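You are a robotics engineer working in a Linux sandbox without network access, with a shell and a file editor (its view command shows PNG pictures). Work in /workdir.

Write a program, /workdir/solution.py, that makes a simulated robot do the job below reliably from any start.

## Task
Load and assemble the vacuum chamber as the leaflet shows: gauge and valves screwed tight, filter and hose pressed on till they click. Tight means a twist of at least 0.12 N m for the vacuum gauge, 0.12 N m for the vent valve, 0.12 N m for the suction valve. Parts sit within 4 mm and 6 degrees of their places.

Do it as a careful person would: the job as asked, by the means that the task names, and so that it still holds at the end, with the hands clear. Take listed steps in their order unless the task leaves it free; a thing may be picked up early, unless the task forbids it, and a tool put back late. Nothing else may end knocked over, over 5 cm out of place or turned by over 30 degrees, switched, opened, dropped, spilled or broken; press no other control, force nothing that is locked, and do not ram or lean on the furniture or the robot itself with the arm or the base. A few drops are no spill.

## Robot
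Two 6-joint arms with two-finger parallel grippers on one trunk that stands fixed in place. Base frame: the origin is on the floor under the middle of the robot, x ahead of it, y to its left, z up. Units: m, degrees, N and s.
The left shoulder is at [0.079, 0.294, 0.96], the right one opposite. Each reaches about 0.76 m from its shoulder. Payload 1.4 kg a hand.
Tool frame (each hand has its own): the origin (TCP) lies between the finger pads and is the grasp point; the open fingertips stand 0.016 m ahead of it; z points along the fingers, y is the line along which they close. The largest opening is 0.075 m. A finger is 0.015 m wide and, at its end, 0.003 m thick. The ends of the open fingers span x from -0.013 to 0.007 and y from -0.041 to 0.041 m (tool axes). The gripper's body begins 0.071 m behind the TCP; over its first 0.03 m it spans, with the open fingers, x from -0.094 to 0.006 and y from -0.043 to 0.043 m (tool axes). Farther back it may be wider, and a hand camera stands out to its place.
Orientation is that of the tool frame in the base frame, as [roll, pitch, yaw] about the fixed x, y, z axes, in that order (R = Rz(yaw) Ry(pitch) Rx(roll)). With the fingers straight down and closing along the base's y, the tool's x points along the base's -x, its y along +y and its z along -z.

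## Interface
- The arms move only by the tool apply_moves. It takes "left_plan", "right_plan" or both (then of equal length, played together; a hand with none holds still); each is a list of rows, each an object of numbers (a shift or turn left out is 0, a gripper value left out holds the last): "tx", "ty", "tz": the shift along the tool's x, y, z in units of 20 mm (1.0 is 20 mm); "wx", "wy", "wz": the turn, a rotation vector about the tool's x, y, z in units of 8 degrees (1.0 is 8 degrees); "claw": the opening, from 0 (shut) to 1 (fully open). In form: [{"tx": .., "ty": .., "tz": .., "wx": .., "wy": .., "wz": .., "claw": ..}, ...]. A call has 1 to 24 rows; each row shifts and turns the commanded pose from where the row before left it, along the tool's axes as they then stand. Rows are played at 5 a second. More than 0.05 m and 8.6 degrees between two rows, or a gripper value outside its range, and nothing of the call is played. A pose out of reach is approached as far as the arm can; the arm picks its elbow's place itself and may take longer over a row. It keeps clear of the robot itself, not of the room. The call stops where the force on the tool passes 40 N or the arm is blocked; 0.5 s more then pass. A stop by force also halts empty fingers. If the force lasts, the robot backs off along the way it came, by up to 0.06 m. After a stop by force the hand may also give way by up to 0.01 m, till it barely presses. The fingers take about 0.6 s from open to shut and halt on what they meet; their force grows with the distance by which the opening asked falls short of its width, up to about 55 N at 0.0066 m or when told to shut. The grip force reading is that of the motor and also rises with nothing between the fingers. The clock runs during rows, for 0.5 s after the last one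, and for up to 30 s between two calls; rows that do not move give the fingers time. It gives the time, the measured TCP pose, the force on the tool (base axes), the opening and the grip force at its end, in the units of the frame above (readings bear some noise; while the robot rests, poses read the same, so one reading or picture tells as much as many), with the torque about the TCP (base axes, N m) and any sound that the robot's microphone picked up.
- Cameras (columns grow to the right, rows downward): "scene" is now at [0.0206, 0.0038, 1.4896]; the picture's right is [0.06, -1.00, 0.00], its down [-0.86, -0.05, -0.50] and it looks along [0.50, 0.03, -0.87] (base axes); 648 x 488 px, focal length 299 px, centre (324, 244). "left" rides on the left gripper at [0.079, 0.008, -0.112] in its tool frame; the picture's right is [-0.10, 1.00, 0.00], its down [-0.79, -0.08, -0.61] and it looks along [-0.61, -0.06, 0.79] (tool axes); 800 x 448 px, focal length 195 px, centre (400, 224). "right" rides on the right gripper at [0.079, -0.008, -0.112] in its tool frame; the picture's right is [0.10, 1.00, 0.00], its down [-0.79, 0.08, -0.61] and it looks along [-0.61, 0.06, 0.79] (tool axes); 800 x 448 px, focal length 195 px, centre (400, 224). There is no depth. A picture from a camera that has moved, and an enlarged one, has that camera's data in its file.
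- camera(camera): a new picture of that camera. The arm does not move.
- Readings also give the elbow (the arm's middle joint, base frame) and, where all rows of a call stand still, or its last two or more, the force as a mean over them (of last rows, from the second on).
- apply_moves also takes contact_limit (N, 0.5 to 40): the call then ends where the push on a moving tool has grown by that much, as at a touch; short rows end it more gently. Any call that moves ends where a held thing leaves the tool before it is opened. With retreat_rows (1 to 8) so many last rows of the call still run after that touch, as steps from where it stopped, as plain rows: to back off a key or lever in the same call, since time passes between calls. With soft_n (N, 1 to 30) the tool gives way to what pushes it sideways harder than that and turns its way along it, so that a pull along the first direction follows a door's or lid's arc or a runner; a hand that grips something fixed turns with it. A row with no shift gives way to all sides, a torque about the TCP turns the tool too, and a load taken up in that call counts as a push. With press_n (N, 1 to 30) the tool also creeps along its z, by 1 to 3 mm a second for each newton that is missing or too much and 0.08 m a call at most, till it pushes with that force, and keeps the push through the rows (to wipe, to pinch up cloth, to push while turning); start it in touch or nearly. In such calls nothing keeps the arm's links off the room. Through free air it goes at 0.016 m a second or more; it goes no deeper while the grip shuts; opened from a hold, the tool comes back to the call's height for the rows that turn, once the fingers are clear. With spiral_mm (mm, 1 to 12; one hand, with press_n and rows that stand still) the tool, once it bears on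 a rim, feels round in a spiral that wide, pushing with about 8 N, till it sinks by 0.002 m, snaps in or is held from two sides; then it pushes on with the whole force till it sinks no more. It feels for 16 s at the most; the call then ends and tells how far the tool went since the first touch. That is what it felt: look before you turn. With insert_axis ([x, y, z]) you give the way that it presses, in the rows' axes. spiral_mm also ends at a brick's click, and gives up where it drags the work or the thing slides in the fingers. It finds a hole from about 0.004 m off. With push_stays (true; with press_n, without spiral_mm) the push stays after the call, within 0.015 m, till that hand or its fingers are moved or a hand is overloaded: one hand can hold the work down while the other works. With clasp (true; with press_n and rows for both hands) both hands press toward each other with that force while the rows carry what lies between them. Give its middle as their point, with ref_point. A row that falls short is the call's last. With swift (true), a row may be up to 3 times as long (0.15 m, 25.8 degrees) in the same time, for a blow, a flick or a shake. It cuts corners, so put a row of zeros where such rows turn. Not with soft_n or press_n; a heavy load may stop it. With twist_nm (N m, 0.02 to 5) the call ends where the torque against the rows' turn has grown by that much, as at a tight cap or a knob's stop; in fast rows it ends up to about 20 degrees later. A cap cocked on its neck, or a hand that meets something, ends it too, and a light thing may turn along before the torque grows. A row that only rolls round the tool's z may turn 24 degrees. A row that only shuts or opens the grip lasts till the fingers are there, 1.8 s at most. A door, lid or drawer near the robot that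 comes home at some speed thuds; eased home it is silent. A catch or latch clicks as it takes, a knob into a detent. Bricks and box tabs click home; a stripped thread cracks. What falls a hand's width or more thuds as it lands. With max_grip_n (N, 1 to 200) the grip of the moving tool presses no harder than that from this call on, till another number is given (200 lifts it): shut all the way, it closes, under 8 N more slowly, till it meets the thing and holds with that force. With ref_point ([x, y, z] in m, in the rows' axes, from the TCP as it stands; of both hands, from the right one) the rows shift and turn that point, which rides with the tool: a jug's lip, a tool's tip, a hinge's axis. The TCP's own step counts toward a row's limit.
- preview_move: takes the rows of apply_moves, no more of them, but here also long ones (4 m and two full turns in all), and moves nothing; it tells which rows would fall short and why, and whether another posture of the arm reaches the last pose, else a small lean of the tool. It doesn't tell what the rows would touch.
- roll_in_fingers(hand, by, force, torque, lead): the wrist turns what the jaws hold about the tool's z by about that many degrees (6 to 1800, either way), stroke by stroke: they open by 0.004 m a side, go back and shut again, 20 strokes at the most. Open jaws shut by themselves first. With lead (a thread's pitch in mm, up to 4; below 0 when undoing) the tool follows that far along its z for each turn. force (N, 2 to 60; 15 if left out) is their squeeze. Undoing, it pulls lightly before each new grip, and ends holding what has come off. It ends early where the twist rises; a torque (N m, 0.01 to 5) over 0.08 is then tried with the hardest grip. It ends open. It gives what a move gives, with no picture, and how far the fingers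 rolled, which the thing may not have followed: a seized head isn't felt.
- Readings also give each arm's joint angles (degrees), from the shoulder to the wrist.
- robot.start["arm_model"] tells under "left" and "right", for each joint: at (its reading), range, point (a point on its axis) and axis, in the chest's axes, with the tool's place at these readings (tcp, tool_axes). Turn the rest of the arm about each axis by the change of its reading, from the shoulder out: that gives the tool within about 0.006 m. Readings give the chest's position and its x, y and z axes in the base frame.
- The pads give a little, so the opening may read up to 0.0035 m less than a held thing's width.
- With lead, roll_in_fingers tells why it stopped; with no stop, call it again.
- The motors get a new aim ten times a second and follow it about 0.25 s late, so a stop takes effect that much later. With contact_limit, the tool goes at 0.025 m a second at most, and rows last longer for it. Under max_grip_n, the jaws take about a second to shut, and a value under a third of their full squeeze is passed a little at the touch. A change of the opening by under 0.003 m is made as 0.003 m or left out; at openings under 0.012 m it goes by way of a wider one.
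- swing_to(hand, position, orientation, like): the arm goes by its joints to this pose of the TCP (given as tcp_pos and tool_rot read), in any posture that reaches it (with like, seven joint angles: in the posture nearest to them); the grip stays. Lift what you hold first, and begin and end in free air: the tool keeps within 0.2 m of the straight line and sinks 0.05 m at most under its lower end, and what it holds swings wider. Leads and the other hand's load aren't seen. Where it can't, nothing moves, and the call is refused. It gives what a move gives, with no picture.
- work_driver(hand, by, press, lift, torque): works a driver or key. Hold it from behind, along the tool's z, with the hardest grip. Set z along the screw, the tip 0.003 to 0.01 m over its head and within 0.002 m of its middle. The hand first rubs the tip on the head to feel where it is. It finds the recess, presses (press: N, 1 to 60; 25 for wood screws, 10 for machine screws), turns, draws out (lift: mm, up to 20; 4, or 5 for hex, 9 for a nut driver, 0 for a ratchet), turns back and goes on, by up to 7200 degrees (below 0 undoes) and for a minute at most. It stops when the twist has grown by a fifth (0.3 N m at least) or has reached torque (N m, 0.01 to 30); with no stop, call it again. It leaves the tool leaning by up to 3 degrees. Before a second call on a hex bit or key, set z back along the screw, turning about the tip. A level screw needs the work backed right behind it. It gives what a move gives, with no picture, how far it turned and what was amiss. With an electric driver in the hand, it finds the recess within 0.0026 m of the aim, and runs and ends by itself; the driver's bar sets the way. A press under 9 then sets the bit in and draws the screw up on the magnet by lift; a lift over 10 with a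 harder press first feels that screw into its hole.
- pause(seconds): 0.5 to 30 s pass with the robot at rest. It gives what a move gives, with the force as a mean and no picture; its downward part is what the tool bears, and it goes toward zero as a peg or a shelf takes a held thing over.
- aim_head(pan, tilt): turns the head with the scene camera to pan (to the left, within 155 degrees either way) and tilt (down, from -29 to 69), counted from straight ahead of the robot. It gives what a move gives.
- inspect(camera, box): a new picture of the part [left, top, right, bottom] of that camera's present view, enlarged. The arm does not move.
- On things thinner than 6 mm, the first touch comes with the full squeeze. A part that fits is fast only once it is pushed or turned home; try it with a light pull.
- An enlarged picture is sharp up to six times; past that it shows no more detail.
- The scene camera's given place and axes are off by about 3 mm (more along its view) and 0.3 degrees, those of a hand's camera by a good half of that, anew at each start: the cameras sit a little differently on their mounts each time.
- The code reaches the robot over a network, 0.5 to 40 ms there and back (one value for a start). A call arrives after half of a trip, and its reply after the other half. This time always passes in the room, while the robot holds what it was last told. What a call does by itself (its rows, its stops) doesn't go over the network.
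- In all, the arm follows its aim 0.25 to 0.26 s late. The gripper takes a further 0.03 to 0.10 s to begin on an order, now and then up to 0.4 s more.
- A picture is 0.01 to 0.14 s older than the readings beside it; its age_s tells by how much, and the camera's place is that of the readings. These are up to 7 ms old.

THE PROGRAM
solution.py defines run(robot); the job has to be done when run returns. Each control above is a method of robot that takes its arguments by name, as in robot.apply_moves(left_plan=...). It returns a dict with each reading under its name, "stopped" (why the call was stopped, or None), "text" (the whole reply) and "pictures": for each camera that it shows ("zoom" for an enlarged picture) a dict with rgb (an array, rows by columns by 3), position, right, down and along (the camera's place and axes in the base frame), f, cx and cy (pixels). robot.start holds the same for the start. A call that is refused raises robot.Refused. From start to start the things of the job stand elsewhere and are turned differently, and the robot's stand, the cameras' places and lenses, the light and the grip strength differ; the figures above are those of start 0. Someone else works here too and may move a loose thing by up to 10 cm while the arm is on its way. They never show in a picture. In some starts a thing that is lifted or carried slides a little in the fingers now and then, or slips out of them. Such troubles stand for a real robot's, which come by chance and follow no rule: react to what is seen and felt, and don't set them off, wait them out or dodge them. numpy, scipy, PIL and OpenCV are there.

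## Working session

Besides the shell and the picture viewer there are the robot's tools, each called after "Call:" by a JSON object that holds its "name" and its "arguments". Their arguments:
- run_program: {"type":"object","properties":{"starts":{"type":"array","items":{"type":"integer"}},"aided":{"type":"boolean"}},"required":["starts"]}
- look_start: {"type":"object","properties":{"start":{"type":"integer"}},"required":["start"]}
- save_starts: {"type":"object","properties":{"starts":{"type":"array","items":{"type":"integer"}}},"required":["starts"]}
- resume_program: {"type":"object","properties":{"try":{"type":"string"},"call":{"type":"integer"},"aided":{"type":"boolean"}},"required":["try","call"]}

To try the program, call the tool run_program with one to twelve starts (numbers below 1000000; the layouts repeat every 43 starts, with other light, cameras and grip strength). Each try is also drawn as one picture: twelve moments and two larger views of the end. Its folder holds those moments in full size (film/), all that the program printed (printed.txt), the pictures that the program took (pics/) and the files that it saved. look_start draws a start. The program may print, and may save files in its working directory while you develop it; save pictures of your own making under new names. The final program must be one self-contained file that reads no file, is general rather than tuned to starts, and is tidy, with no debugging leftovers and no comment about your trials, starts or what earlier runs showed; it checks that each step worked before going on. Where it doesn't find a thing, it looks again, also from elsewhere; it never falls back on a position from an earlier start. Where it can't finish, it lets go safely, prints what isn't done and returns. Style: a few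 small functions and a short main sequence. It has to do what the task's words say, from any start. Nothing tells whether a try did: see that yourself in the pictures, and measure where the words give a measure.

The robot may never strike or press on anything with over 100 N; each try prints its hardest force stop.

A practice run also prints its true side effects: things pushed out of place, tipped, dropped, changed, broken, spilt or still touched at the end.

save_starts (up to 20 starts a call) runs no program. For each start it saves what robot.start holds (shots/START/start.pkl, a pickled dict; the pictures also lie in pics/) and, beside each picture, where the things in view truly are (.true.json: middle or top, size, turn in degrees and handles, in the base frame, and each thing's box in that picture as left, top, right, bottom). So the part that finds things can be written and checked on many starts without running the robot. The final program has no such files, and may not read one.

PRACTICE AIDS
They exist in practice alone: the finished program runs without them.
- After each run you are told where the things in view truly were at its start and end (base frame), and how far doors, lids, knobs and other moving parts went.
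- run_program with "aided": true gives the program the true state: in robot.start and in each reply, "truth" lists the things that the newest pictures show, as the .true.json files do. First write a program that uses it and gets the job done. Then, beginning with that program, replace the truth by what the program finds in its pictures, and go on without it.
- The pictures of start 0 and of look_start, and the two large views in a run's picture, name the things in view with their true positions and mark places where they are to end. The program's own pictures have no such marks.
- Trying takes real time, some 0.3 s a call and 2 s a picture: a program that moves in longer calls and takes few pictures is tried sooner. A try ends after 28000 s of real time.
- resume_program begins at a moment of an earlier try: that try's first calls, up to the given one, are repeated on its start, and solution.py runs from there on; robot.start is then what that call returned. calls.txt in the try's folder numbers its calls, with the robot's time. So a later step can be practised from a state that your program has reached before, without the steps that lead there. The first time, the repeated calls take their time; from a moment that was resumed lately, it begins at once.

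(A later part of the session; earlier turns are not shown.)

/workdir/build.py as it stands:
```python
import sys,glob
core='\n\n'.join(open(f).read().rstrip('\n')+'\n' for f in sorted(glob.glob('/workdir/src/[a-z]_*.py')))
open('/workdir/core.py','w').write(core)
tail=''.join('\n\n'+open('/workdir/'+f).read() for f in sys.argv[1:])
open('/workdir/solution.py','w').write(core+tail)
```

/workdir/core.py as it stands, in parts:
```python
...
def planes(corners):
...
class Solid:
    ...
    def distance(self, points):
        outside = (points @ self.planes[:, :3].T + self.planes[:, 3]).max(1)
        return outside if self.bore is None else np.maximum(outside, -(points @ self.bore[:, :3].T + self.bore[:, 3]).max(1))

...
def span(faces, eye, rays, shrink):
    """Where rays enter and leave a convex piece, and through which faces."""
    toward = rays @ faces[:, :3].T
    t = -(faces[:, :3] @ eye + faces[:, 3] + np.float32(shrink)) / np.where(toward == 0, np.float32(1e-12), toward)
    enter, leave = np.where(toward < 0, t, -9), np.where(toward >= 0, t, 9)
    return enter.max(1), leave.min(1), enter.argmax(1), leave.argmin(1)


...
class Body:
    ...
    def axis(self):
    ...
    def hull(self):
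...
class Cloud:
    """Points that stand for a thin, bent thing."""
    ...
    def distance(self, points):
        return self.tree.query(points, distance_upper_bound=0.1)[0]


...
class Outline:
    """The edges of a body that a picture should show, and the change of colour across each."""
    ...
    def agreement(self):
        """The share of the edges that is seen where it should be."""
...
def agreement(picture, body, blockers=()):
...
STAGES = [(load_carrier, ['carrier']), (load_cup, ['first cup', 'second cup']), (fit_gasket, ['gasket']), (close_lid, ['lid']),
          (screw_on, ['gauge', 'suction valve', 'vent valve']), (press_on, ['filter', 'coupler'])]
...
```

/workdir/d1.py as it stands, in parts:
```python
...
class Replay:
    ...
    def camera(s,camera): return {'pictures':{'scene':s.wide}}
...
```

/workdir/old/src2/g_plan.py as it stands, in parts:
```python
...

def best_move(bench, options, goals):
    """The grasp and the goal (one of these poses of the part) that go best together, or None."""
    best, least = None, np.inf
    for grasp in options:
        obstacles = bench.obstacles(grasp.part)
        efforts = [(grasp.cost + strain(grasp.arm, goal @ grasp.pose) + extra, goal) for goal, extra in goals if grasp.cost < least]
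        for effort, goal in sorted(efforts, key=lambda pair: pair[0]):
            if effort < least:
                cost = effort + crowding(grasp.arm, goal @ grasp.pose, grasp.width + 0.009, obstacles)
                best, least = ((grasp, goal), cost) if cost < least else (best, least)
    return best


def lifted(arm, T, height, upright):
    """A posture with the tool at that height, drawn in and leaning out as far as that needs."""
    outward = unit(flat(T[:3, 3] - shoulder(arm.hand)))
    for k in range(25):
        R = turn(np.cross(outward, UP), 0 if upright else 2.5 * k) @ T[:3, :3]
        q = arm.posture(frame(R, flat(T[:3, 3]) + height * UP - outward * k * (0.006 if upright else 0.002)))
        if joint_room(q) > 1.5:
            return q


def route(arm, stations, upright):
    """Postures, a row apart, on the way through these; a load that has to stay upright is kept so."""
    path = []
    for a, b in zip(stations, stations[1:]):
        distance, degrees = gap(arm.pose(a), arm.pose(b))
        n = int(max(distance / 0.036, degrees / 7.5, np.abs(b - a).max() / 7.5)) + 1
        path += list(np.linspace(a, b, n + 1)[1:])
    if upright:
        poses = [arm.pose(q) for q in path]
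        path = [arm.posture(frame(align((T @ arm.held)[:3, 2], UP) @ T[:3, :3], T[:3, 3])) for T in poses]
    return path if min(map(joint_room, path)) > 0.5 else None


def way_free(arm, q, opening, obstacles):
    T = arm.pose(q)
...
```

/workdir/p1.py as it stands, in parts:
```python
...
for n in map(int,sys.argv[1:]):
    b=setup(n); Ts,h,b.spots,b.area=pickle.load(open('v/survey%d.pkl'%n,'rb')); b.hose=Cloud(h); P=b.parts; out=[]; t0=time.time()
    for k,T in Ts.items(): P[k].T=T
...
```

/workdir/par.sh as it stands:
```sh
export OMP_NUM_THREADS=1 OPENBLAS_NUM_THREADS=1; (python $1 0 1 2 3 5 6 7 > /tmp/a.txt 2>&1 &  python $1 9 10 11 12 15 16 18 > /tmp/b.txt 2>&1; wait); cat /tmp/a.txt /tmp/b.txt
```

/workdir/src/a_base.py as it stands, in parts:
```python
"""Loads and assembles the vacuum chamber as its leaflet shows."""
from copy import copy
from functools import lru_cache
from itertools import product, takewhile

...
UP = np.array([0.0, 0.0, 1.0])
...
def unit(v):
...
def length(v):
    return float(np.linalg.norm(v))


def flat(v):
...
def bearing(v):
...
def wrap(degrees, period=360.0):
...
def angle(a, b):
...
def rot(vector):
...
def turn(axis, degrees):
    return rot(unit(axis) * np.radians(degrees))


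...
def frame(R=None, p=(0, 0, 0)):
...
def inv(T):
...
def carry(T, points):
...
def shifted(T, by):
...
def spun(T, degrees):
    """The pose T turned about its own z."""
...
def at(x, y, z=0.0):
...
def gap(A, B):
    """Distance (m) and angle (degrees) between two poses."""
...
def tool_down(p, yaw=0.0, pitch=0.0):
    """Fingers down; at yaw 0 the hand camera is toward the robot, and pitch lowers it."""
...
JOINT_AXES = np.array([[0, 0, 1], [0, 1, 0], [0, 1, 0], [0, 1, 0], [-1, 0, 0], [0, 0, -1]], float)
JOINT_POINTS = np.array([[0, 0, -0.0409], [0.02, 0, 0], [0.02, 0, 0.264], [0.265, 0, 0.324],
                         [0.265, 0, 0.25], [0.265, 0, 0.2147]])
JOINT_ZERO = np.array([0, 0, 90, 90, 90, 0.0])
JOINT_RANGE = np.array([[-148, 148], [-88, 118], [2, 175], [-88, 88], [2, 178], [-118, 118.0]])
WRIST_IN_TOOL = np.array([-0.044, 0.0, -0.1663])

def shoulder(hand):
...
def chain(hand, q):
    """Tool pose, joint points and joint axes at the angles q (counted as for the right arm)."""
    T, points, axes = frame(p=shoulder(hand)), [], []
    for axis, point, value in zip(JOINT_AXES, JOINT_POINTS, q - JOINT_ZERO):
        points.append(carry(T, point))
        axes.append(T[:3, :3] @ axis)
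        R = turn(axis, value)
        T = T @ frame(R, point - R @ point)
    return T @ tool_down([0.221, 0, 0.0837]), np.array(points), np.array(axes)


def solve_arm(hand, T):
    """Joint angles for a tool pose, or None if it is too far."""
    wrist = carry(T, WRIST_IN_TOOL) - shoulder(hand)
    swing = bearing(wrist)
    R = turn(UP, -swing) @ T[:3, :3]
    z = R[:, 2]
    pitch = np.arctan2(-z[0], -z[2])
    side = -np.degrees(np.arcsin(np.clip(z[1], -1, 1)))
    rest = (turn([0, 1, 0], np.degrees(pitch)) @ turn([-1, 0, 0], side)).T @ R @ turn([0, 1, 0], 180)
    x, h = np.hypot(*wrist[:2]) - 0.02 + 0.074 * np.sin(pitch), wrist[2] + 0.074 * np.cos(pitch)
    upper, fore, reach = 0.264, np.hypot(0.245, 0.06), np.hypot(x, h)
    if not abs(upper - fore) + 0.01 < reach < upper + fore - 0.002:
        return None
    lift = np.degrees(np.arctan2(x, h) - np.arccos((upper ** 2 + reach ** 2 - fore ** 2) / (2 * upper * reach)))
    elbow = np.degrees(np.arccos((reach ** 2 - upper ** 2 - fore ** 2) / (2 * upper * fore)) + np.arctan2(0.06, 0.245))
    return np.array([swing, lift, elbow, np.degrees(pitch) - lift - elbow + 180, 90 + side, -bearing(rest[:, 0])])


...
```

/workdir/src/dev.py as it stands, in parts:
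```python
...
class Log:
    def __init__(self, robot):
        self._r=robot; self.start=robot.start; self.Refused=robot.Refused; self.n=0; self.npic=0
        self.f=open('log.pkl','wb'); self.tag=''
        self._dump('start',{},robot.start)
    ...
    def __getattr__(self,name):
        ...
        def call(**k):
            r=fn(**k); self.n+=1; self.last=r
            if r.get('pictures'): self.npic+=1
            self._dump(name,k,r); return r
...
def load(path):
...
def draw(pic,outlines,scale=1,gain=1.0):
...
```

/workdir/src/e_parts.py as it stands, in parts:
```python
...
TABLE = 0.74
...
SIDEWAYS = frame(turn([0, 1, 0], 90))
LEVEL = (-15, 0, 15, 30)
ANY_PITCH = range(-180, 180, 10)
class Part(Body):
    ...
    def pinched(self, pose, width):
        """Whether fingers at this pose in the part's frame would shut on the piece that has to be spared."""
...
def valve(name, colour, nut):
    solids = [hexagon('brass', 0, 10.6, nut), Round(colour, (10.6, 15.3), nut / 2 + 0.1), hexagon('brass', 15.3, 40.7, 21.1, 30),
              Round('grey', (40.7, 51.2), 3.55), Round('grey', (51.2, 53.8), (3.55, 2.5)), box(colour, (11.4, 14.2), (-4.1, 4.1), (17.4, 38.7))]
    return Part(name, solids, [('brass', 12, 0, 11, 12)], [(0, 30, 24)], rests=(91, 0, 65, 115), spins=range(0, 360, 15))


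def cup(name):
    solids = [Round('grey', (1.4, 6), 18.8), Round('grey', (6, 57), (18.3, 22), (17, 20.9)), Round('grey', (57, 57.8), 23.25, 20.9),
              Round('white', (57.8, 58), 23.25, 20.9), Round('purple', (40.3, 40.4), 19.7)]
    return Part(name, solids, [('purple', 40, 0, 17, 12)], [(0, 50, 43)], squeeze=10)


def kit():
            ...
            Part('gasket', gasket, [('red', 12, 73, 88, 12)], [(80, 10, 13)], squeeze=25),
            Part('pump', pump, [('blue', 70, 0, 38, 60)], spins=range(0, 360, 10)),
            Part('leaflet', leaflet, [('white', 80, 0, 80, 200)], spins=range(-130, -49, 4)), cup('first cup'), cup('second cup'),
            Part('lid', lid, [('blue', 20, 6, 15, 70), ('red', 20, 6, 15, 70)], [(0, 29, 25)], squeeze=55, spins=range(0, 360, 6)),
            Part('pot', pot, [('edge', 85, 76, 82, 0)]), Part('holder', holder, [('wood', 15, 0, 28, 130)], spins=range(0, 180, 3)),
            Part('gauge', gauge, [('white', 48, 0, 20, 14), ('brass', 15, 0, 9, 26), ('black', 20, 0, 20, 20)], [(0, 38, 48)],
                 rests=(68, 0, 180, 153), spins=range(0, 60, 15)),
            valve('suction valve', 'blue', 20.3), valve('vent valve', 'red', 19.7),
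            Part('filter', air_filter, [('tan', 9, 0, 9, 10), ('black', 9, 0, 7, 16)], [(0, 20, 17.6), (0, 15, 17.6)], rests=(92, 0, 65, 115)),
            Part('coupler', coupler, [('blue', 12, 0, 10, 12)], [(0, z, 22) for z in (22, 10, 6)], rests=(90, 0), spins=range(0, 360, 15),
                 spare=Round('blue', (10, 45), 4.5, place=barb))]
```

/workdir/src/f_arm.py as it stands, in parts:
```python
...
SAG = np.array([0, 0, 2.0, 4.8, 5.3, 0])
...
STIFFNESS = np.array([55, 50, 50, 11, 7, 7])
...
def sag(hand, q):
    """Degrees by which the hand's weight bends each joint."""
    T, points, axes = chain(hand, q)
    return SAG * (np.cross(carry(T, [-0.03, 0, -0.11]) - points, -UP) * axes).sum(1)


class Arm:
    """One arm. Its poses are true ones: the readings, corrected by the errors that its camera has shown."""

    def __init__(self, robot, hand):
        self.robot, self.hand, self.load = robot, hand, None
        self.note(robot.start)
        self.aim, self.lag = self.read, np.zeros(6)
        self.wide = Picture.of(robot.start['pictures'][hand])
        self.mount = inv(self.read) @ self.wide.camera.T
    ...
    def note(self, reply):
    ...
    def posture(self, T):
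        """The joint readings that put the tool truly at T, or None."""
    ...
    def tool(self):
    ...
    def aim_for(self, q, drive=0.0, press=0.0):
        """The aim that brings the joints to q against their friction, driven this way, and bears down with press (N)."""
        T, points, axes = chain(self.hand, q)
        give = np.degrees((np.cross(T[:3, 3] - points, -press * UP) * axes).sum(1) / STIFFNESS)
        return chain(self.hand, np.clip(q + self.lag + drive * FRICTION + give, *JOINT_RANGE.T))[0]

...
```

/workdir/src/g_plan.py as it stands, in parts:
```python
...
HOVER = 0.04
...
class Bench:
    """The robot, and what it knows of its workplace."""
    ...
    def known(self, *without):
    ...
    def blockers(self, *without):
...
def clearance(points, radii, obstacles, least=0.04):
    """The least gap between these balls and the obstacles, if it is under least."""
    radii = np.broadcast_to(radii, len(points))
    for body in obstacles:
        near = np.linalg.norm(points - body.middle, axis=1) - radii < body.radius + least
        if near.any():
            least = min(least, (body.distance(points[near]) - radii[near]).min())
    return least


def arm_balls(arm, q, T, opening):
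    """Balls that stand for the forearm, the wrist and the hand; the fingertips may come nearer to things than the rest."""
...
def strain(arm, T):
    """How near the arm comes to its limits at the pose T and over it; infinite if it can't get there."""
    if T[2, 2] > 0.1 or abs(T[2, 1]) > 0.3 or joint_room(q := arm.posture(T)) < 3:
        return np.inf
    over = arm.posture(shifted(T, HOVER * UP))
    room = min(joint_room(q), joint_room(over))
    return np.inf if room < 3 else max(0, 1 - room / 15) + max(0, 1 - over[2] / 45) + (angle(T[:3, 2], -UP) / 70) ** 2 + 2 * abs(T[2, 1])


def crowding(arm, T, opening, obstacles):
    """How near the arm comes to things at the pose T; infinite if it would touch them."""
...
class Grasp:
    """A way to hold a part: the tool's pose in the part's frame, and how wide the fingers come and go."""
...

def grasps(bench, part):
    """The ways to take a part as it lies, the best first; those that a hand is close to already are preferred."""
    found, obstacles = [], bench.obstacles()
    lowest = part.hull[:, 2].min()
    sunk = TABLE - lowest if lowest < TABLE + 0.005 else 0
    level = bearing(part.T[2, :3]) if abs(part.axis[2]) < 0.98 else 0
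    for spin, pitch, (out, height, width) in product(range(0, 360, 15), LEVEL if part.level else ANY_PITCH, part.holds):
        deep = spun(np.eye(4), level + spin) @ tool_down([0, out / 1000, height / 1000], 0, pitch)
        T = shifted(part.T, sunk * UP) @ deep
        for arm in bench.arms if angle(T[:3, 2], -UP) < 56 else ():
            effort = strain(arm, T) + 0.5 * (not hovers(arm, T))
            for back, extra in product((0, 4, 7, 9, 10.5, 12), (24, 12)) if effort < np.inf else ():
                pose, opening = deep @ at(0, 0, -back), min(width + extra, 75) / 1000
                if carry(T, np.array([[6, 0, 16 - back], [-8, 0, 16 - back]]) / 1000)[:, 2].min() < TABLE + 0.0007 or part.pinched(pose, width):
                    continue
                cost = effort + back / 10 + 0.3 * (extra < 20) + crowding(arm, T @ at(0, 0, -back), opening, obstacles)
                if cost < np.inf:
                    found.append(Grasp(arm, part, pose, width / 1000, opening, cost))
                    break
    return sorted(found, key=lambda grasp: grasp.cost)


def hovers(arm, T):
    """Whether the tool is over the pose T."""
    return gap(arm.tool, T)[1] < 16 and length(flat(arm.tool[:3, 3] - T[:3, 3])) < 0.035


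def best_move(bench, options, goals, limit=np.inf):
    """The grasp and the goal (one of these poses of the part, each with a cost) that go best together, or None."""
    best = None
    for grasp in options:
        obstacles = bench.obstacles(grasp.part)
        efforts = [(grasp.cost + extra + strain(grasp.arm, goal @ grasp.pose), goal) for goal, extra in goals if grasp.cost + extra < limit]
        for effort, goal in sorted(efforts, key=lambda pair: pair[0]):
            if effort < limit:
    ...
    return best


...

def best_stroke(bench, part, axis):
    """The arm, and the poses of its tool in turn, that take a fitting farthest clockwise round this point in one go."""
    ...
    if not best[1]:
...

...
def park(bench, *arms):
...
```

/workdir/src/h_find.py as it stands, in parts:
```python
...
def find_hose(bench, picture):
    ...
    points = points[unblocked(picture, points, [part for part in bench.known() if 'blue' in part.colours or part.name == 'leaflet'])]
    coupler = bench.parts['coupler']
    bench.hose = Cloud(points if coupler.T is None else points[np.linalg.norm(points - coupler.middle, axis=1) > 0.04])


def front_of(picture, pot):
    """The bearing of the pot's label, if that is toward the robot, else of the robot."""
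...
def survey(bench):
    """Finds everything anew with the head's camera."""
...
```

```bash
cd /workdir && python - <<'E'
s=open('src/g_plan.py').read()
s=s.replace("if T[2, 2] > 0.1 or abs(T[2, 1]) > 0.3 or joint_room","if T[2, 2] > -0.3 or T[2, 0] < -0.8 or abs(T[2, 1]) > 0.3 or joint_room")
s=s.replace("over = arm.posture(shifted(T, HOVER * UP))","over = arm.posture(shifted(T, 0.03 * UP))")
a=s.index("def grasps("); b=s.index("def hovers(")
s=s[:a]+'''def pinches(part):
    """Poses of the tool in the part's frame, each with the width that it pinches and a cost; across its ends comes last."""
    level = bearing(part.T[2, :3]) if abs(part.axis[2]) < 0.98 else 0
    for spin in range(0, 360, 15):
        around = spun(np.eye(4), level + spin)
        for pitch, (k, (out, height, width)) in product(LEVEL if part.level else ANY_PITCH, enumerate(part.holds)):
            yield around @ tool_down([0, out / 1000, height / 1000], 0, pitch), width, 0.2 * k
        for roll in () if part.level else (90, -90):
            yield spun(around @ tool_down(part.pivot[2] * UP, 0, 90), roll), 2000 * part.pivot[2], 0.5


def grasps(bench, part):
    """The ways to take a part as it lies, the best first; those that a hand is close to already are preferred."""
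    found, obstacles = [], bench.obstacles(part)
    lowest = part.hull[:, 2].min()
    resting = shifted(part.T, UP * (TABLE - lowest if lowest < TABLE + 0.005 else 0))
    for (deep, width, worse), arm in product(pinches(part), bench.arms):
        T = resting @ deep
        effort = worse + strain(arm, T) + 0.5 * (not hovers(arm, T)) if T[2, 2] < -0.55 else np.inf
        for back, extra in product((0, 4, 7, 9, 10.5, 12), (24, 13, 7)) if effort < np.inf else ():
            pose, opening = deep @ at(0, 0, -back), min(width + extra, 75) / 1000
            if carry(T, np.array([[6, 0, 16 - back], [-8, 0, 16 - back]]) / 1000)[:, 2].min() < TABLE + 0.0007 or part.pinched(pose, width):
                continue
            cost = effort + back / 10 + 8 / extra + crowding(arm, resting @ pose, opening, obstacles)
            if cost < np.inf and clearance(*arm_balls(arm, arm.posture(T), part.T @ pose, opening), [part]) > 0.002:
                found.append(Grasp(arm, part, pose, width / 1000, opening, cost))
                break
    return sorted(found, key=lambda grasp: grasp.cost)


'''+s[b:]
a=s.index("def best_move("); b=s.index("def best_stroke(")
s=s[:a]+'''def best_move(bench, options, goals):
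    """The grasp and the goal (one of these poses of the part, each with a cost) that go best together, or None."""
    best, least, goals = None, np.inf, sorted(goals, key=lambda pair: pair[1])
    ups = np.reshape([goal[2, :3] for goal, _ in goals], (-1, 3))
    for grasp in options:
        obstacles, leans = bench.obstacles(grasp.part), ups @ grasp.pose[:3, :3]
        for k in np.flatnonzero((np.abs(leans[:, 1]) < 0.2) & (leans[:, 2] < -0.3)):
            goal, cost = goals[k][0], grasp.cost + goals[k][1]
            if cost < least and (cost := cost + strain(grasp.arm, goal @ grasp.pose)) < least:
                cost += crowding(grasp.arm, goal @ grasp.pose, grasp.width + 0.009, obstacles)
                best, least = ((grasp, goal), cost) if cost < least else (best, least)
    return best


def stopovers(bench, part, goals):
    """Poses on the bench, each with a cost, from which a part is easier to bring to one of the goals."""
    arm = min(bench.arms, key=lambda arm: length(goals[0][0][:3, 3] - shoulder(arm.hand)))
    obstacles, spots, poses = bench.obstacles(part, bench.table), [], []
    for spot in [flat(part.p) + TABLE * UP] * part.level + list(bench.spots):
        out = bearing(spot - shoulder(arm.hand))
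        room = clearance(carry(frame(p=spot), part.skin), 0, obstacles, 0.06)
        ease = min(strain(arm, tool_down(spot + 0.03 * UP, out, 25)), 2 + 10 * length(spot - shoulder(arm.hand)))
        spots += [(ease + 40 * (0.06 - room), out, spot)] * int(room > (0.006 if part.level else 0.03))
    spots.sort(key=lambda entry: entry[0])
    for k, (cost, out, spot) in enumerate(spots):
        if any(length(spot - other) < 0.05 for _, _, other in spots[max(0, k - 3):k]):
            continue
        for spin in range(0, 360, 15):
            upright = frame(turn(UP, spin), spot)
            poses.append((upright, cost + (min(gap(upright, goal)[1] for goal, _ in goals) / 40 if len(goals) < 3 else 0)))
            for away in () if part.level else range(-150, 181, 30):
                R = turn(UP, out + 180 + away) @ turn([0, 1, 0], part.rests[0]) @ turn(UP, spin)
                poses.append((frame(R, spot - flat(R @ part.pivot) + (0.002 - (part.corners @ R[2]).min()) * UP), cost + 2 + abs(away) / 25))
    return poses


'''+s[b:]
open('src/g_plan.py','w').write(s)
s=open('src/e_parts.py').read()
s=s.replace("LEVEL = (-15, 0, 15, 30)","LEVEL = range(-30, 41, 10)").replace("[(0, 30, 24)], rests","[(0, z, 24) for z in (30, 22, 37, 8)], rests")
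s=s.replace("[(0, 20, 17.6), (0, 15, 17.6)]","[(0, z, 17.6) for z in (20, 15, 25, 7)]").replace("[(0, 50, 43)], squeeze","[(0, 50, 43), (0, 56, 45)], squeeze")
open('src/e_parts.py','w').write(s)
s=open('src/h_find.py').read()
a=s.index("    coupler = bench.parts['coupler']\n    bench.hose"); b=s.index("def front_of(")
s=s[:a]+'''    for part in bench.known():
        if 'blue' in part.colours and not part.level:
            points = points[np.linalg.norm(points - part.middle, axis=1) > 0.04]
    bench.hose = Cloud(points)


'''+s[b:]
open('src/h_find.py','w').write(s)
s=open('p1.py').read()
s=s.replace("b.hose=Cloud(h); P=b.parts;","h=h[np.linalg.norm(h-Ts['suction valve'][:3,3],axis=1)>0.06]; b.hose=Cloud(h); P=b.parts;")
open('p1.py','w').write(s)
E
python build.py; time bash par.sh p1.py
```

```text
0 22s [0.44 0.02] carr:l+0(0.8) firs:l+0(0.8) seco:r+0(0.8) HOSE gask:l+10(2.2) lid:r-9(1.6) gaug:l+30(1.5)[l150/25] suct:r-39(2.4)[l180/0] vent:r-59(3.3)[r180/0] filt:r_r-49(3.4) coup:l-49(3.5)
1 39s [0.5  0.02] carr:l+20(1.0) firs:l+10(0.9) seco:l-9(1.6) gask:l+10(2.3) lid:r+30(1.9) gaug:r-39(3.8)[l130/50] suct:r_l-59(2.9)[l180/5] vent:r_r-59(2.9)[r180/10] filt:r-49(3.4) coup:l_l-49(2.6)
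2 54s [ 0.36 -0.07] carr:l+0(0.8) firs:r-9(2.9) seco:r-9(1.1) gask:l+10(2.2) lid:r+0(1.5) gaug:FAIL(31)[r180/0] suct:r_r-49(5.0)[l180/0] vent:r-59(4.1)[r180/0] filt:r_r_r_r_LOOP coup:l-59(1.7)
3 44s [0.38 0.02] carr:l+0(0.8) firs:r+0(0.8) seco:l+0(0.8) gask:l+10(2.2) lid:r+0(1.5) gaug:r+20(1.0)[l180/5] suct:r-49(4.1)[l180/0] vent:FAIL(0)[l180/0] filt:r_r-59(3.4) coup:l-59(3.5)
5 48s [ 0.41 -0.07] carr:r+10(0.9) firs:r+0(0.8) seco:r-9(2.6) HOSE gask:l+10(2.3) lid:r+0(1.5) gaug:r+10(0.9)[r180/5] suct:l-59(3.4)[l180/0] vent:r-69(5.2)[r180/0] filt:r_r-49(3.4) coup:FAIL(0)
6 67s [ 0.38 -0.08] carr:r+0(0.8) firs:r-9(2.6) seco:r-9(1.1) HOSE gask:l+10(2.2) lid:r+0(1.5) gaug:r+10(1.9)[r180/0] suct:r_r_r-49(3.5)[l180/0] vent:r_r_r-49(4.9)[r180/0] filt:r_r-49(4.3) coup:FAIL(0)
7 43s [0.41 0.13] HOSE carr:l+0(0.8) firs:l+0(1.1) seco:l-9(1.1) HOSE gask:l+10(2.2) lid:l+0(1.5) gaug:l_l-59(3.0)[l180/0] suct:r_l-49(2.7)[l180/0] vent:r-49(4.8)[l180/0] filt:r_l-49(3.4) coup:l-59(3.6)
9 31s [0.45 0.04] carr:l+0(0.8) firs:l+0(0.8) seco:r+10(0.9) HOSE gask:l+10(2.2) lid:r-19(1.7) gaug:r+30(1.2)[l150/25] suct:r-59(3.0)[l180/0] vent:r-59(3.7)[l180/5] filt:r-49(3.4) coup:l-49(3.5)
10 56s [ 0.36 -0.09] carr:r+0(0.8) firs:r-9(2.9) seco:l+0(1.9) HOSE gask:r+10(2.2) lid:r+0(1.5) gaug:r+0(0.9)[r180/0] suct:r_l-49(3.0)[l180/0] vent:r_r-49(2.6)[r180/0] filt:r-69(4.5) coup:l-59(3.2)
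11 45s [0.44 0.06] carr:l+0(0.8) firs:l+0(0.8) seco:r+10(0.9) HOSE gask:l+10(2.2) lid:r+20(1.7) gaug:r+30(1.3)[l180/10] suct:r-49(3.3)[l180/0] vent:r_l-49(2.6)[l180/0] filt:r_l-49(3.4) coup:l+50(3.1)
12 32s [0.45 0.12] carr:l+0(0.8) firs:l+0(0.8) seco:l+0(0.9) HOSE gask:l+10(2.2) lid:l+20(1.7) gaug:l+30(2.9)[l180/10] suct:r_l-49(3.0)[l180/0] vent:r-49(2.9)[l180/0] filt:r-69(4.5) coup:l-59(3.5)
15 52s [ 0.34 -0.07] carr:r+0(0.8) firs:r+0(1.0) seco:l-9(3.8) gask:l+10(2.2) lid:r+0(1.5) gaug:FAIL(38)[r180/0] suct:r_r-49(3.0)[l180/0] vent:r-49(2.6)[r180/0] filt:r-49(3.4) coup:l_l-69(3.7)
16 40s [ 0.38 -0.  ] carr:l+0(0.8) firs:r-9(1.5) seco:l-9(2.6) gask:l+10(2.2) lid:r+0(1.5) gaug:r-9(0.9)[r180/5] suct:r-29(1.7)[l180/0] vent:r-59(3.0)[l180/0] filt:r-49(3.3) coup:l-49(4.3)
18 37s [0.47 0.04] carr:l+0(0.8) firs:l+0(0.8) seco:r+10(1.0) HOSE gask:l+10(2.2) lid:r-19(1.9) gaug:r+50(1.4)[l140/35] suct:r_l-49(2.7)[l180/0] vent:r-59(2.8)[r180/5] filt:r_r-49(3.4) coup:l+50(2.9)
real	5m19.770s
user	10m8.499s
sys	0m1.815s
```

```bash
cd /workdir && python - <<'E'
s=open('src/g_plan.py').read()
a=s.index("def stopovers("); b=s.index("def best_stroke(")
s=s[:a]+'''def stopovers(bench, part, goals):
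    """Poses on the bench, each with a cost, from which a part is easier to bring to one of the goals."""
    obstacles, (_, height, width), spots, poses = bench.obstacles(part), part.holds[0], [], []

    def effort(arm, point, yaw, pitch):
        T = tool_down(point, yaw, pitch)
        return min(20, (cost := strain(arm, T)) + (cost < np.inf and crowding(arm, T, (width + 15) / 1000, obstacles)))

    last = {(arm, pitch): min(effort(arm, goals[0][0][:3, 3] + height / 1000 * UP, yaw, pitch) for yaw in range(0, 360, 15))
            for arm in bench.arms for pitch in (25, -50)}
    for spot in [flat(part.p) + TABLE * UP] * part.level + list(bench.spots):
        room = clearance(carry(frame(p=spot), part.skin), 0, bench.obstacles(part, bench.table), 0.06)
        if room > (0.006 if part.level else 0.03) and all(length(spot - other) > 0.05 for other, _ in spots):
            spots.append((spot, 30 * (0.06 - room) + 3 * length(spot - goals[0][0][:3, 3])))
    for spot, cost in spots:
        standing = min(last[arm, 25] + effort(arm, spot + height / 1000 * UP, bearing(spot - shoulder(arm.hand)), 25) for arm in bench.arms)
        for spin in range(0, 360, 15):
            T = frame(turn(UP, spin), spot)
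            poses.append((T, cost + standing + (min(gap(T, goal)[1] for goal, _ in goals) / 40 if len(goals) < 3 else 0)))
        for yaw in () if part.level else range(0, 360, 20):
            lying = min(last[arm, -50] + effort(arm, spot + 0.016 * UP, yaw, 40) + abs(wrap(yaw - bearing(spot - shoulder(arm.hand)))) / 90 for arm in bench.arms)
            for tilt, spin in product({part.rests[0], max(part.rests[0], 90)}, range(0, 360, 15)):
                R = turn(UP, yaw + 180) @ turn([0, 1, 0], tilt) @ turn(UP, spin)
                poses.append((frame(R, spot - flat(R @ part.pivot) + (0.002 - (part.corners @ R[2]).min()) * UP), cost + lying + tilt / 90))
    return poses


'''+s[b:]
open('src/g_plan.py','w').write(s)
E
python build.py; python -m cProfile -s tottime p1.py 2 2>&1 | head -32 | cut -c1-250
```

```text
2 84s [ 0.36 -0.07] carr:l+0(0.8) firs:r-9(2.9) seco:r-9(1.1) gask:l+10(2.2) lid:r+0(1.5) gaug:FAIL(31)[r180/0] suct:r_l-59(4.3)[l180/0] vent:r-59(4.1)[r180/0] filt:r_l-49(3.4) coup:l-59(1.7)
         62603768 function calls (62569915 primitive calls) in 84.879 seconds

   Ordered by: internal time

   ncalls  tottime  percall  cumtime  percall filename:lineno(function)
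  3858697   15.505    0.000   15.505    0.000 {method 'reduce' of 'numpy.ufunc' objects}
  1671455    8.050    0.000    8.050    0.000 {Rodrigues}
  2221358    6.224    0.000   15.744    0.000 _linalg.py:2623(norm)
    34341    5.477    0.000   33.116    0.001 core.py:767(clearance)
   134071    4.543    0.000   25.709    0.000 core.py:140(chain)
  1625281    4.410    0.000    4.613    0.000 core.py:81(carry)
  1693041    3.963    0.000   11.586    0.000 core.py:23(unit)
    32679    3.391    0.000    3.971    0.000 _kdtree.py:363(query)
  1671453    3.288    0.000   24.225    0.000 core.py:56(turn)
   383136    3.253    0.000    9.376    0.000 core.py:225(distance)
    86044    2.337    0.000    8.758    0.000 core.py:151(solve_arm)
  1609062    2.137    0.000    2.935    0.000 _twodim_base_impl.py:176(eye)
  1434954    1.613    0.000    4.528    0.000 core.py:70(frame)
  2537383    1.158    0.000    1.158    0.000 {built-in method numpy.array}
    80689    1.008    0.000    3.362    0.000 numeric.py:1556(cross)
  1671455    0.886    0.000    9.501    0.000 core.py:52(rot)
  5811231    0.881    0.000    0.881    0.000 {built-in method numpy.asarray}
   486548    0.823    0.000    1.280    0.000 numeric.py:1420(normalize_axis_tuple)
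    67608    0.697    0.000    1.212    0.000 function_base.py:26(linspace)
   243273    0.605    0.000    2.143    0.000 numeric.py:1482(moveaxis)
        3    0.546    0.182   10.067    3.356 core.py:857(stopovers)
  3234809    0.515    0.000    0.569    0.000 {built-in method builtins.isinstance}
  1609085    0.499    0.000    0.499    0.000 {built-in method numpy.zeros}
    80689    0.483    0.000   19.828    0.000 core.py:612(sag)
   127758    0.426    0.000    0.858    0.000 core.py:77(inv)
3990371/3989051    0.407    0.000    0.407    0.000 {built-in method builtins.len}
```

```bash
cd /workdir && python - <<'E'
s=open('src/g_plan.py').read()
s=s.replace("product({part.rests[0], max(part.rests[0], 90)}, range(0, 360, 15))","product((part.rests[0], 105), range(0, 360, 15))").replace("cost + lying + tilt / 90","cost + lying + tilt / 10")
s=s.replace('''    radii = np.broadcast_to(radii, len(points))
    for body in obstacles:
        near = np.linalg.norm(points - body.middle, axis=1) - radii < body.radius + least
        if near.any():''','''    radii = np.broadcast_to(radii, len(points))
    for body in obstacles:
        away = points - body.middle
        near = np.einsum('ij,ij->i', away, away) < (body.radius + least + radii) ** 2
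        if near.any():''')
open('src/g_plan.py','w').write(s)
s=open('src/c_shapes.py').read()
s=s.replace('''        return self.tree.query(points, distance_upper_bound=0.1)[0]''','''        distances = points[:, 2] - self.points[:, 2].max(initial=0)
        low = distances < 0.06
        distances[low] = self.tree.query(points[low], distance_upper_bound=0.1)[0]
        return distances''')
s=s.replace('''        outside = (points @ self.planes[:, :3].T + self.planes[:, 3]).max(1)
        return outside if self.bore is None else np.maximum(outside, -(points @ self.bore[:, :3].T + self.bore[:, 3]).max(1))''','''        outside = (self.planes[:, :3] @ points.T + self.planes[:, 3:]).max(0)
        return outside if self.bore is None else np.maximum(outside, -(self.bore[:, :3] @ points.T + self.bore[:, 3:]).max(0))''')
s=s.replace('''    toward = rays @ faces[:, :3].T
    t = -(faces[:, :3] @ eye + faces[:, 3] + np.float32(shrink)) / np.where(toward == 0, np.float32(1e-12), toward)''','''    toward = rays @ faces[:, :3].T
    t = -(faces[:, :3] @ eye + faces[:, 3] + np.float32(shrink)) / np.where(toward == 0, np.float32(1e-12), toward)''')
open('src/c_shapes.py','w').write(s)
s=open('src/a_base.py').read()
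a=s.index("    T, points, axes = frame(p=shoulder(hand)), [], []"); b=s.index("def solve_arm(")
s=s[:a]+'''    angles = np.radians(q - JOINT_ZERO)[:, None, None]
    steps = np.eye(4) + np.sin(angles) * TWISTS + (1 - np.cos(angles)) * (TWISTS @ TWISTS)
    links = np.array(list(accumulate(steps, np.matmul, initial=frame(p=shoulder(hand)))))[1:]
    points, axes = (np.einsum('kij,kj->ki', links[:, :3, :3], x) for x in (JOINT_POINTS, JOINT_AXES))
    return links[-1] @ TOOL_AT_ZERO, points + links[:, :3, 3], axes


def leverage(hand, q, point=(0, 0, 0)):
    """The torque on each joint of a newton of weight at this point of the tool."""
    T, points, axes = chain(hand, q)
    levers = carry(T, point) - points
    return levers[:, 0] * axes[:, 1] - levers[:, 1] * axes[:, 0]


'''+s[b:]
s=s.replace("WRIST_IN_TOOL =","TWISTS = np.array([np.r_[np.c_[np.cross(np.eye(3), axis), np.cross(point, axis)], np.zeros((1, 4))] for axis, point in zip(JOINT_AXES, JOINT_POINTS)])\nTOOL_AT_ZERO = tool_down([0.221, 0, 0.0837])\nWRIST_IN_TOOL =")
s=s.replace("from itertools import product","from itertools import accumulate, product")
s=s.replace('''    return rot(unit(axis) * np.radians(degrees))''','''    return rot(np.multiply(axis, np.radians(degrees) / math.hypot(*axis)))''').replace("    return float(np.linalg.norm(v))","    return math.hypot(*v)").replace("from copy import copy","import math\nfrom copy import copy")
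open('src/a_base.py','w').write(s)
s=open('src/f_arm.py').read()
a=s.index("    T, points, axes = chain(hand, q)\n    return SAG"); b=s.index("class Arm")
s=s[:a]+"    return SAG * leverage(hand, q, (-0.03, 0, -0.11))\n\n\n"+s[b:]
s=s.replace('''        T, points, axes = chain(self.hand, q)
        give = np.degrees((np.cross(T[:3, 3] - points, -press * UP) * axes).sum(1) / STIFFNESS)
''','''        give = np.degrees(press * leverage(self.hand, q) / STIFFNESS)
''')
open('src/f_arm.py','w').write(s)
E
cp core.py /tmp/oldcore.py; python build.py; python - <<'E'
import sys; sys.path.insert(0,'/tmp'); import oldcore as o, core as c, numpy as np
q=np.array([10,20,70,30,100,40.]); print([abs(a-b).max() for a,b in zip(o.chain('left',q),c.chain('left',q))],o.sag('left',q),c.sag('left',q))
E
time bash par.sh p1.py
```

```text
[np.float64(1.8700631321255656e-12), np.float64(1.290079154614432e-13), np.float64(9.084399898995343e-13)] [ 0.          0.          0.70618675  0.5188482  -0.00242232 -0.        ] [ 0.          0.          0.70618675  0.5188482  -0.00242232 -0.        ]
0 15s [0.44 0.02] carr:l+0(0.8) firs:l+0(0.8) seco:r+0(0.8) HOSE gask:l+9(2.2) lid:r-10(1.6) gaug:l+29(1.5)[l150/25] suct:r-40(2.4)[l180/0] vent:r-59(3.3)[r180/0] filt:r_r-49(3.4) coup:l-49(3.5)
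1 26s [0.5  0.02] carr:l+20(1.0) firs:l+9(0.9) seco:l-10(1.6) gask:l+9(2.3) lid:r+29(1.9) gaug:r-40(3.8)[l130/50] suct:r_l-59(2.9)[l180/5] vent:r_l-59(3.1)[r180/10] filt:r-49(3.4) coup:l_l-49(2.6)
2 34s [ 0.36 -0.07] carr:l+0(0.8) firs:r-10(2.9) seco:r-10(1.1) gask:l+9(2.2) lid:r+0(1.5) gaug:r_l-59(2.2)[r180/0] suct:r_l-59(4.3)[l180/0] vent:r-59(4.1)[r180/0] filt:r_l-49(3.4) coup:l-59(1.7)
3 25s [0.38 0.02] carr:l+0(0.8) firs:r+0(0.8) seco:l+0(0.8) gask:l+9(2.2) lid:r+0(1.5) gaug:r+20(1.0)[l180/5] suct:r-49(4.1)[l180/0] vent:FAIL(0)[l180/0] filt:r_l-49(3.4) coup:l-59(3.5)
5 23s [ 0.41 -0.07] carr:r+9(0.9) firs:r+0(0.8) seco:r-10(2.6) HOSE gask:l+9(2.3) lid:r+0(1.5) gaug:r+9(0.9)[r180/5] suct:l-59(3.4)[l180/0] vent:r-70(5.2)[r180/0] filt:r_r-59(3.4) coup:FAIL(0)
6 51s [ 0.38 -0.08] carr:r+0(0.8) firs:r-10(2.6) seco:r-10(1.1) HOSE gask:l+9(2.2) lid:r+0(1.5) gaug:r+9(1.9)[r180/0] suct:r_l-49(3.1)[l180/0] vent:r_r_r_r_LOOP[r180/0] filt:r_l-49(3.4) coup:FAIL(0)
7 29s [0.41 0.13] HOSE carr:l+0(0.8) firs:l+0(1.1) seco:l-10(1.1) HOSE gask:l+9(2.2) lid:l+0(1.5) gaug:l_l-59(3.5)[l180/0] suct:r_l-59(2.8)[l180/0] vent:r-49(4.8)[l180/0] filt:r_l-49(3.4) coup:l-59(3.6)
9 18s [0.45 0.04] carr:l+0(0.8) firs:l+0(0.8) seco:r+9(0.9) HOSE gask:l+9(2.2) lid:r-19(1.7) gaug:r+29(1.2)[l150/25] suct:r-59(3.0)[l180/0] vent:r-59(3.7)[l180/5] filt:r-49(3.4) coup:l-49(3.5)
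10 32s [ 0.36 -0.09] carr:r+0(0.8) firs:r-10(2.9) seco:l+0(1.9) HOSE gask:r+9(2.2) lid:r+0(1.5) gaug:r+0(0.9)[r180/0] suct:r_l-49(3.0)[l180/0] vent:r_r-59(2.7)[r180/0] filt:r-70(4.5) coup:l-59(3.2)
11 25s [0.44 0.06] carr:l+0(0.8) firs:l+0(0.8) seco:r+9(0.9) HOSE gask:l+9(2.2) lid:r+20(1.7) gaug:r+29(1.3)[l180/10] suct:r-49(3.3)[l180/0] vent:r_r-49(2.6)[l180/0] filt:r_l-49(3.4) coup:l+49(3.1)
12 16s [0.45 0.12] carr:l+0(0.8) firs:l+0(0.8) seco:l+0(0.9) HOSE gask:l+9(2.2) lid:l+20(1.7) gaug:l+29(2.9)[l180/10] suct:r_l-49(3.0)[l180/0] vent:r-49(2.9)[l180/0] filt:r-70(4.5) coup:l-59(3.5)
15 45s [ 0.34 -0.07] carr:r+0(0.8) firs:r+0(1.0) seco:l-10(3.8) gask:l+9(2.2) lid:r+0(1.5) gaug:r_r_r-59(1.9)[r180/0] suct:r_l-49(2.7)[l180/0] vent:r-49(2.6)[r180/0] filt:r-49(3.4) coup:l_l_l_l_LOOP
16 20s [ 0.38 -0.  ] carr:l+0(0.8) firs:r-10(1.5) seco:l-10(2.6) gask:l+9(2.2) lid:r+0(1.5) gaug:r-10(0.9)[r180/5] suct:r-30(1.7)[l180/0] vent:r-59(3.0)[l180/0] filt:r-49(3.3) coup:l-49(4.3)
18 22s [0.47 0.04] carr:l+0(0.8) firs:l+0(0.8) seco:r+9(1.0) HOSE gask:l+9(2.2) lid:r-19(1.9) gaug:r+49(1.4)[l140/35] suct:r_l-49(2.7)[l180/0] vent:r-59(2.8)[r180/5] filt:r_r-49(3.4) coup:l+49(2.9)
real	3m26.758s
user	6m24.411s
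sys	0m1.783s
```

```bash
cd /workdir && cp hooks.py old/hooks2.py && cat > hooks.py <<'E'
import sys, time, os, traceback, pickle, glob; sys.path.insert(0,'/workdir/src')
import dev
LOG=None; R=None; B=None; PICS=[]; DEPTH=[0]
def say(*a):
    global LOG
    if LOG is None: LOG=open('out.txt','a')
    print('[%d %ds]'%(R.n,R.t)+' '*DEPTH[0],*a,file=LOG,flush=True)
def mm(v): return (np.asarray(v)*1000).round(1)
TRUE={'pot':'chamber pot','carrier':'cup carrier','first cup':'silicone cup','second cup':'silicone cup','gasket':'rim gasket','lid':'chamber lid','gauge':'vacuum gauge','filter':'air filter','coupler':'hose coupler','holder':'fittings holder'}
def true_of(part,T=None):
    L=[t for t in (T or R.truth) if t['name']==TRUE.get(part.name,part.name)]
    return min(L,key=lambda t:length(t['centre']-part.middle) if part.T is not None else 0) if L else None
def mid(p): return carry(p.T,[*p.pivot[:2],p.pivot[2]])
def err(part):
    t=true_of(part); return 'none' if not t or part.T is None else '%s tilt %.0f/%.0f'%(mm(mid(part)-t['centre']),angle(part.axis,UP),t['tilt'])
def txt(r): return ' | '.join(l for l in r['text'].split('\n') if not l.startswith(('left_','right_','chest','head','left joints','right joints','time_s')))
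def pose_txt(arm,T): return '%s %s pitch %.0f yaw %.0f'%(arm.hand,mm(T[:3,3]).round(),np.degrees(np.arctan2(-T[2,0],-T[2,2])),wrap(bearing(T[:3,1])-90))
_look=Arm.look
def look(self,points=None):
    p=_look(self,points); PICS.append(p); del PICS[:-3]; return p
Arm.look=look
def overlay(tag,parts):
    p=PICS[-1]; blockers=B.blockers(); os_=[Outline(p,b,blockers) for b in parts if b.T is not None]
    name='f%04d_%s.jpg'%(R.n,tag.replace(' ','_')); cv2.imwrite(name,dev.draw(p,os_,gain=min(2.5,110/np.median(p.rgb))),[1,75])
    return '%s %s'%(name,[round(agreement(p,b,blockers),2) for b in parts if b.T is not None])
def traced(name,after=None,quiet=False):
    f=globals()[name]
    def g(*a,**k):
        t=time.process_time(); names=[getattr(x,'name',getattr(x,'hand','')) for x in a if hasattr(x,'name') or hasattr(x,'hand')]
        if not quiet: say('>',name,*names)
        DEPTH[0]+=1; r=None
        try:
            r=f(*a,**k); return r
        except Trouble as e: say('TROUBLE in',name,e); raise
        finally:
            DEPTH[0]-=1
            if after:
                try: say('<',name,*names,after(r,*a,**k))
                except Exception as e: say('<',name,'?',repr(e)[:60])
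    globals()[name]=g
traced('inspect_part',lambda r,b,a,p:(overlay('part_'+p.name,[p]),err(p)),True)
traced('inspect_load',lambda r,b,a:(overlay('load_'+a.load.name,[a.load]),err(a.load),'w %.1f'%(1000*a.width)),True)
traced('inspect_chamber',lambda r,b,a,p:(overlay('base_'+p.name,[p]),err(p),'yaw %.1f/%s'%(bearing(p.T[:3,0]),(true_of(p) or {}).get('yaw')),a.load and 'rel %s'%mm(carry(inv(p.T),a.load.p))),True)
traced('sits',lambda r,b,a,p,base,off,*k:(r,overlay('sits_'+p.name,[p]),err(p),mm((inv(base.T@off)@p.T)[:3,3])),True)
traced('approach',lambda r,*a:'%s cost %.1f open %.0f hold %s -> %s'%(pose_txt(r[0].arm,r[0].part.T@r[0].pose),r[0].cost,1000*r[0].opening,mm(r[0].pose[:3,3]),pose_txt(r[0].arm,r[1]@r[0].pose)))
traced('survey',lambda r,b:' '.join('%s %s'%(p.name[:4],'---' if p.T is None else int(length(mm(flat(p.middle-true_of(p)['centre'])))) if true_of(p) else '?') for p in b.parts.values() if not p.base),True)
traced('calibrate',lambda r,b,a:(a.errors[:6].round(1),mm(a.errors[6:9])),True)
traced('best_stroke',lambda r,*a:(pose_txt(r[0],r[1][0]),5*len(r[1])-5),True)
for n in ('pick','lay_down','line_up','draw_out','lift_hose_off','set_on_stud','tighten','clear_hands','put_back','drag_hose','push_home'):
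    if n in globals(): traced(n)
def report(bench,arm,part,turned,gone,stopped):
    say('stroke',round(turned),round(gone),stopped and stopped[:30],'w %.1f'%(1000*arm.width),R.peak)
class Saver(pickle.Pickler):
    def persistent_id(s,o):
        if o is R: return 'robot'
        if isinstance(o,type) and globals().get(o.__name__) is o and o.__module__==Bench.__module__: return o.__name__
class Loader(pickle.Unpickler):
    def persistent_load(s,n): return R if n=='robot' else globals()[n]
def save_state(tag):
    for a in B.arms: a.reply={k:v for k,v in a.reply.items() if k!='pictures'}
    Saver(open('state_%d.pkl'%R.n,'wb')).dump((B,tag)); say('STATE',R.n,tag)
def saving(step):
    def g(bench,part):
        save_state(part.name); step(bench,part); say('DONE',part.name)
    g.__name__=step.__name__; return g
class Stop(Exception): pass
_Bench=Bench.__init__
def _init(self,robot):
    global B
    B=self; _Bench(self,robot)
Bench.__init__=_init
_do_stage=do_stage
def do_stage(bench,step,names,undone): _do_stage(bench,saving(step),names,undone)
_run=run
def final_truth():
    T=R.camera(camera='scene').get('truth') or []; pot=[t for t in T if t['name']=='chamber pot']
    for t in T:
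        if t['name'] in TRUE.values() or 'valve' in t['name']: say('END',t['name'],mm(np.array(t['centre'])-(pot[0]['centre'] if pot else 0)),t['yaw'],t['tilt'])
def load_state(path,call):
    global B
    B,tag=Loader(open(glob.glob('/workdir/runs/%s/state_%d.pkl'%(path,call))[0],'rb')).load(); now=R.pause(seconds=0.5)
    for a in B.arms: a.note(now)
    return B,tag
def go_on(bench,tag):
    undone=[n for _,names in STAGES for n in names]; undone=undone[undone.index(tag):]
    for step,names in STAGES:
        names=[n for n in names if n in undone]
        if names:
            if tag not in names and step in (screw_on,fit_gasket): survey(bench)
            do_stage(bench,step,names,undone)
    park(bench)
def run(robot):
    global R
    R=dev.Log(robot); t=time.process_time()
    try:
        if 'RESUME' in globals():
            state=load_state(*RESUME); globals().get('resumed',go_on)(*state)
        else: _run(R)
    except Stop: pass
    except Exception: say(traceback.format_exc()); print(traceback.format_exc()[-500:])
    say('cpu',round(time.process_time()-t)); final_truth()
E
python - <<'E'
s=open('/workdir/src/dev.py').read()
s=s.replace("self.f=open('log.pkl','wb'); self.tag=''","self.f=open('log.pkl','wb'); self.tag=''; self.t=0; self.truth=robot.start.get('truth') or []; self.peak=''")
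s=s.replace("r=fn(**k); self.n+=1; self.last=r","""r=fn(**k); self.n+=1; self.last=r; self.t=r.get('time_s',self.t)
            if r.get('pictures') and r.get('truth'): self.truth=r['truth']+[t for t in self.truth if t['name'] not in [u['name'] for u in r['truth']]]
            if name=='apply_moves' and len(k.get('left_plan',k.get('right_plan')))>3:
                h='left' if 'left_plan' in k else 'right'; self.peak='F %s M %s'%(r[h+'_wrist_force'],r[h+'_moment'])""")
open('/workdir/src/dev.py','w').write(s)
E
cat > x5.py <<'E'
def experiment(bench,arm,part,lid,offset):
    save_state('snap '+part.name); raise Stop
E
python build.py hooks.py x5.py
```

```text
(no output)
```

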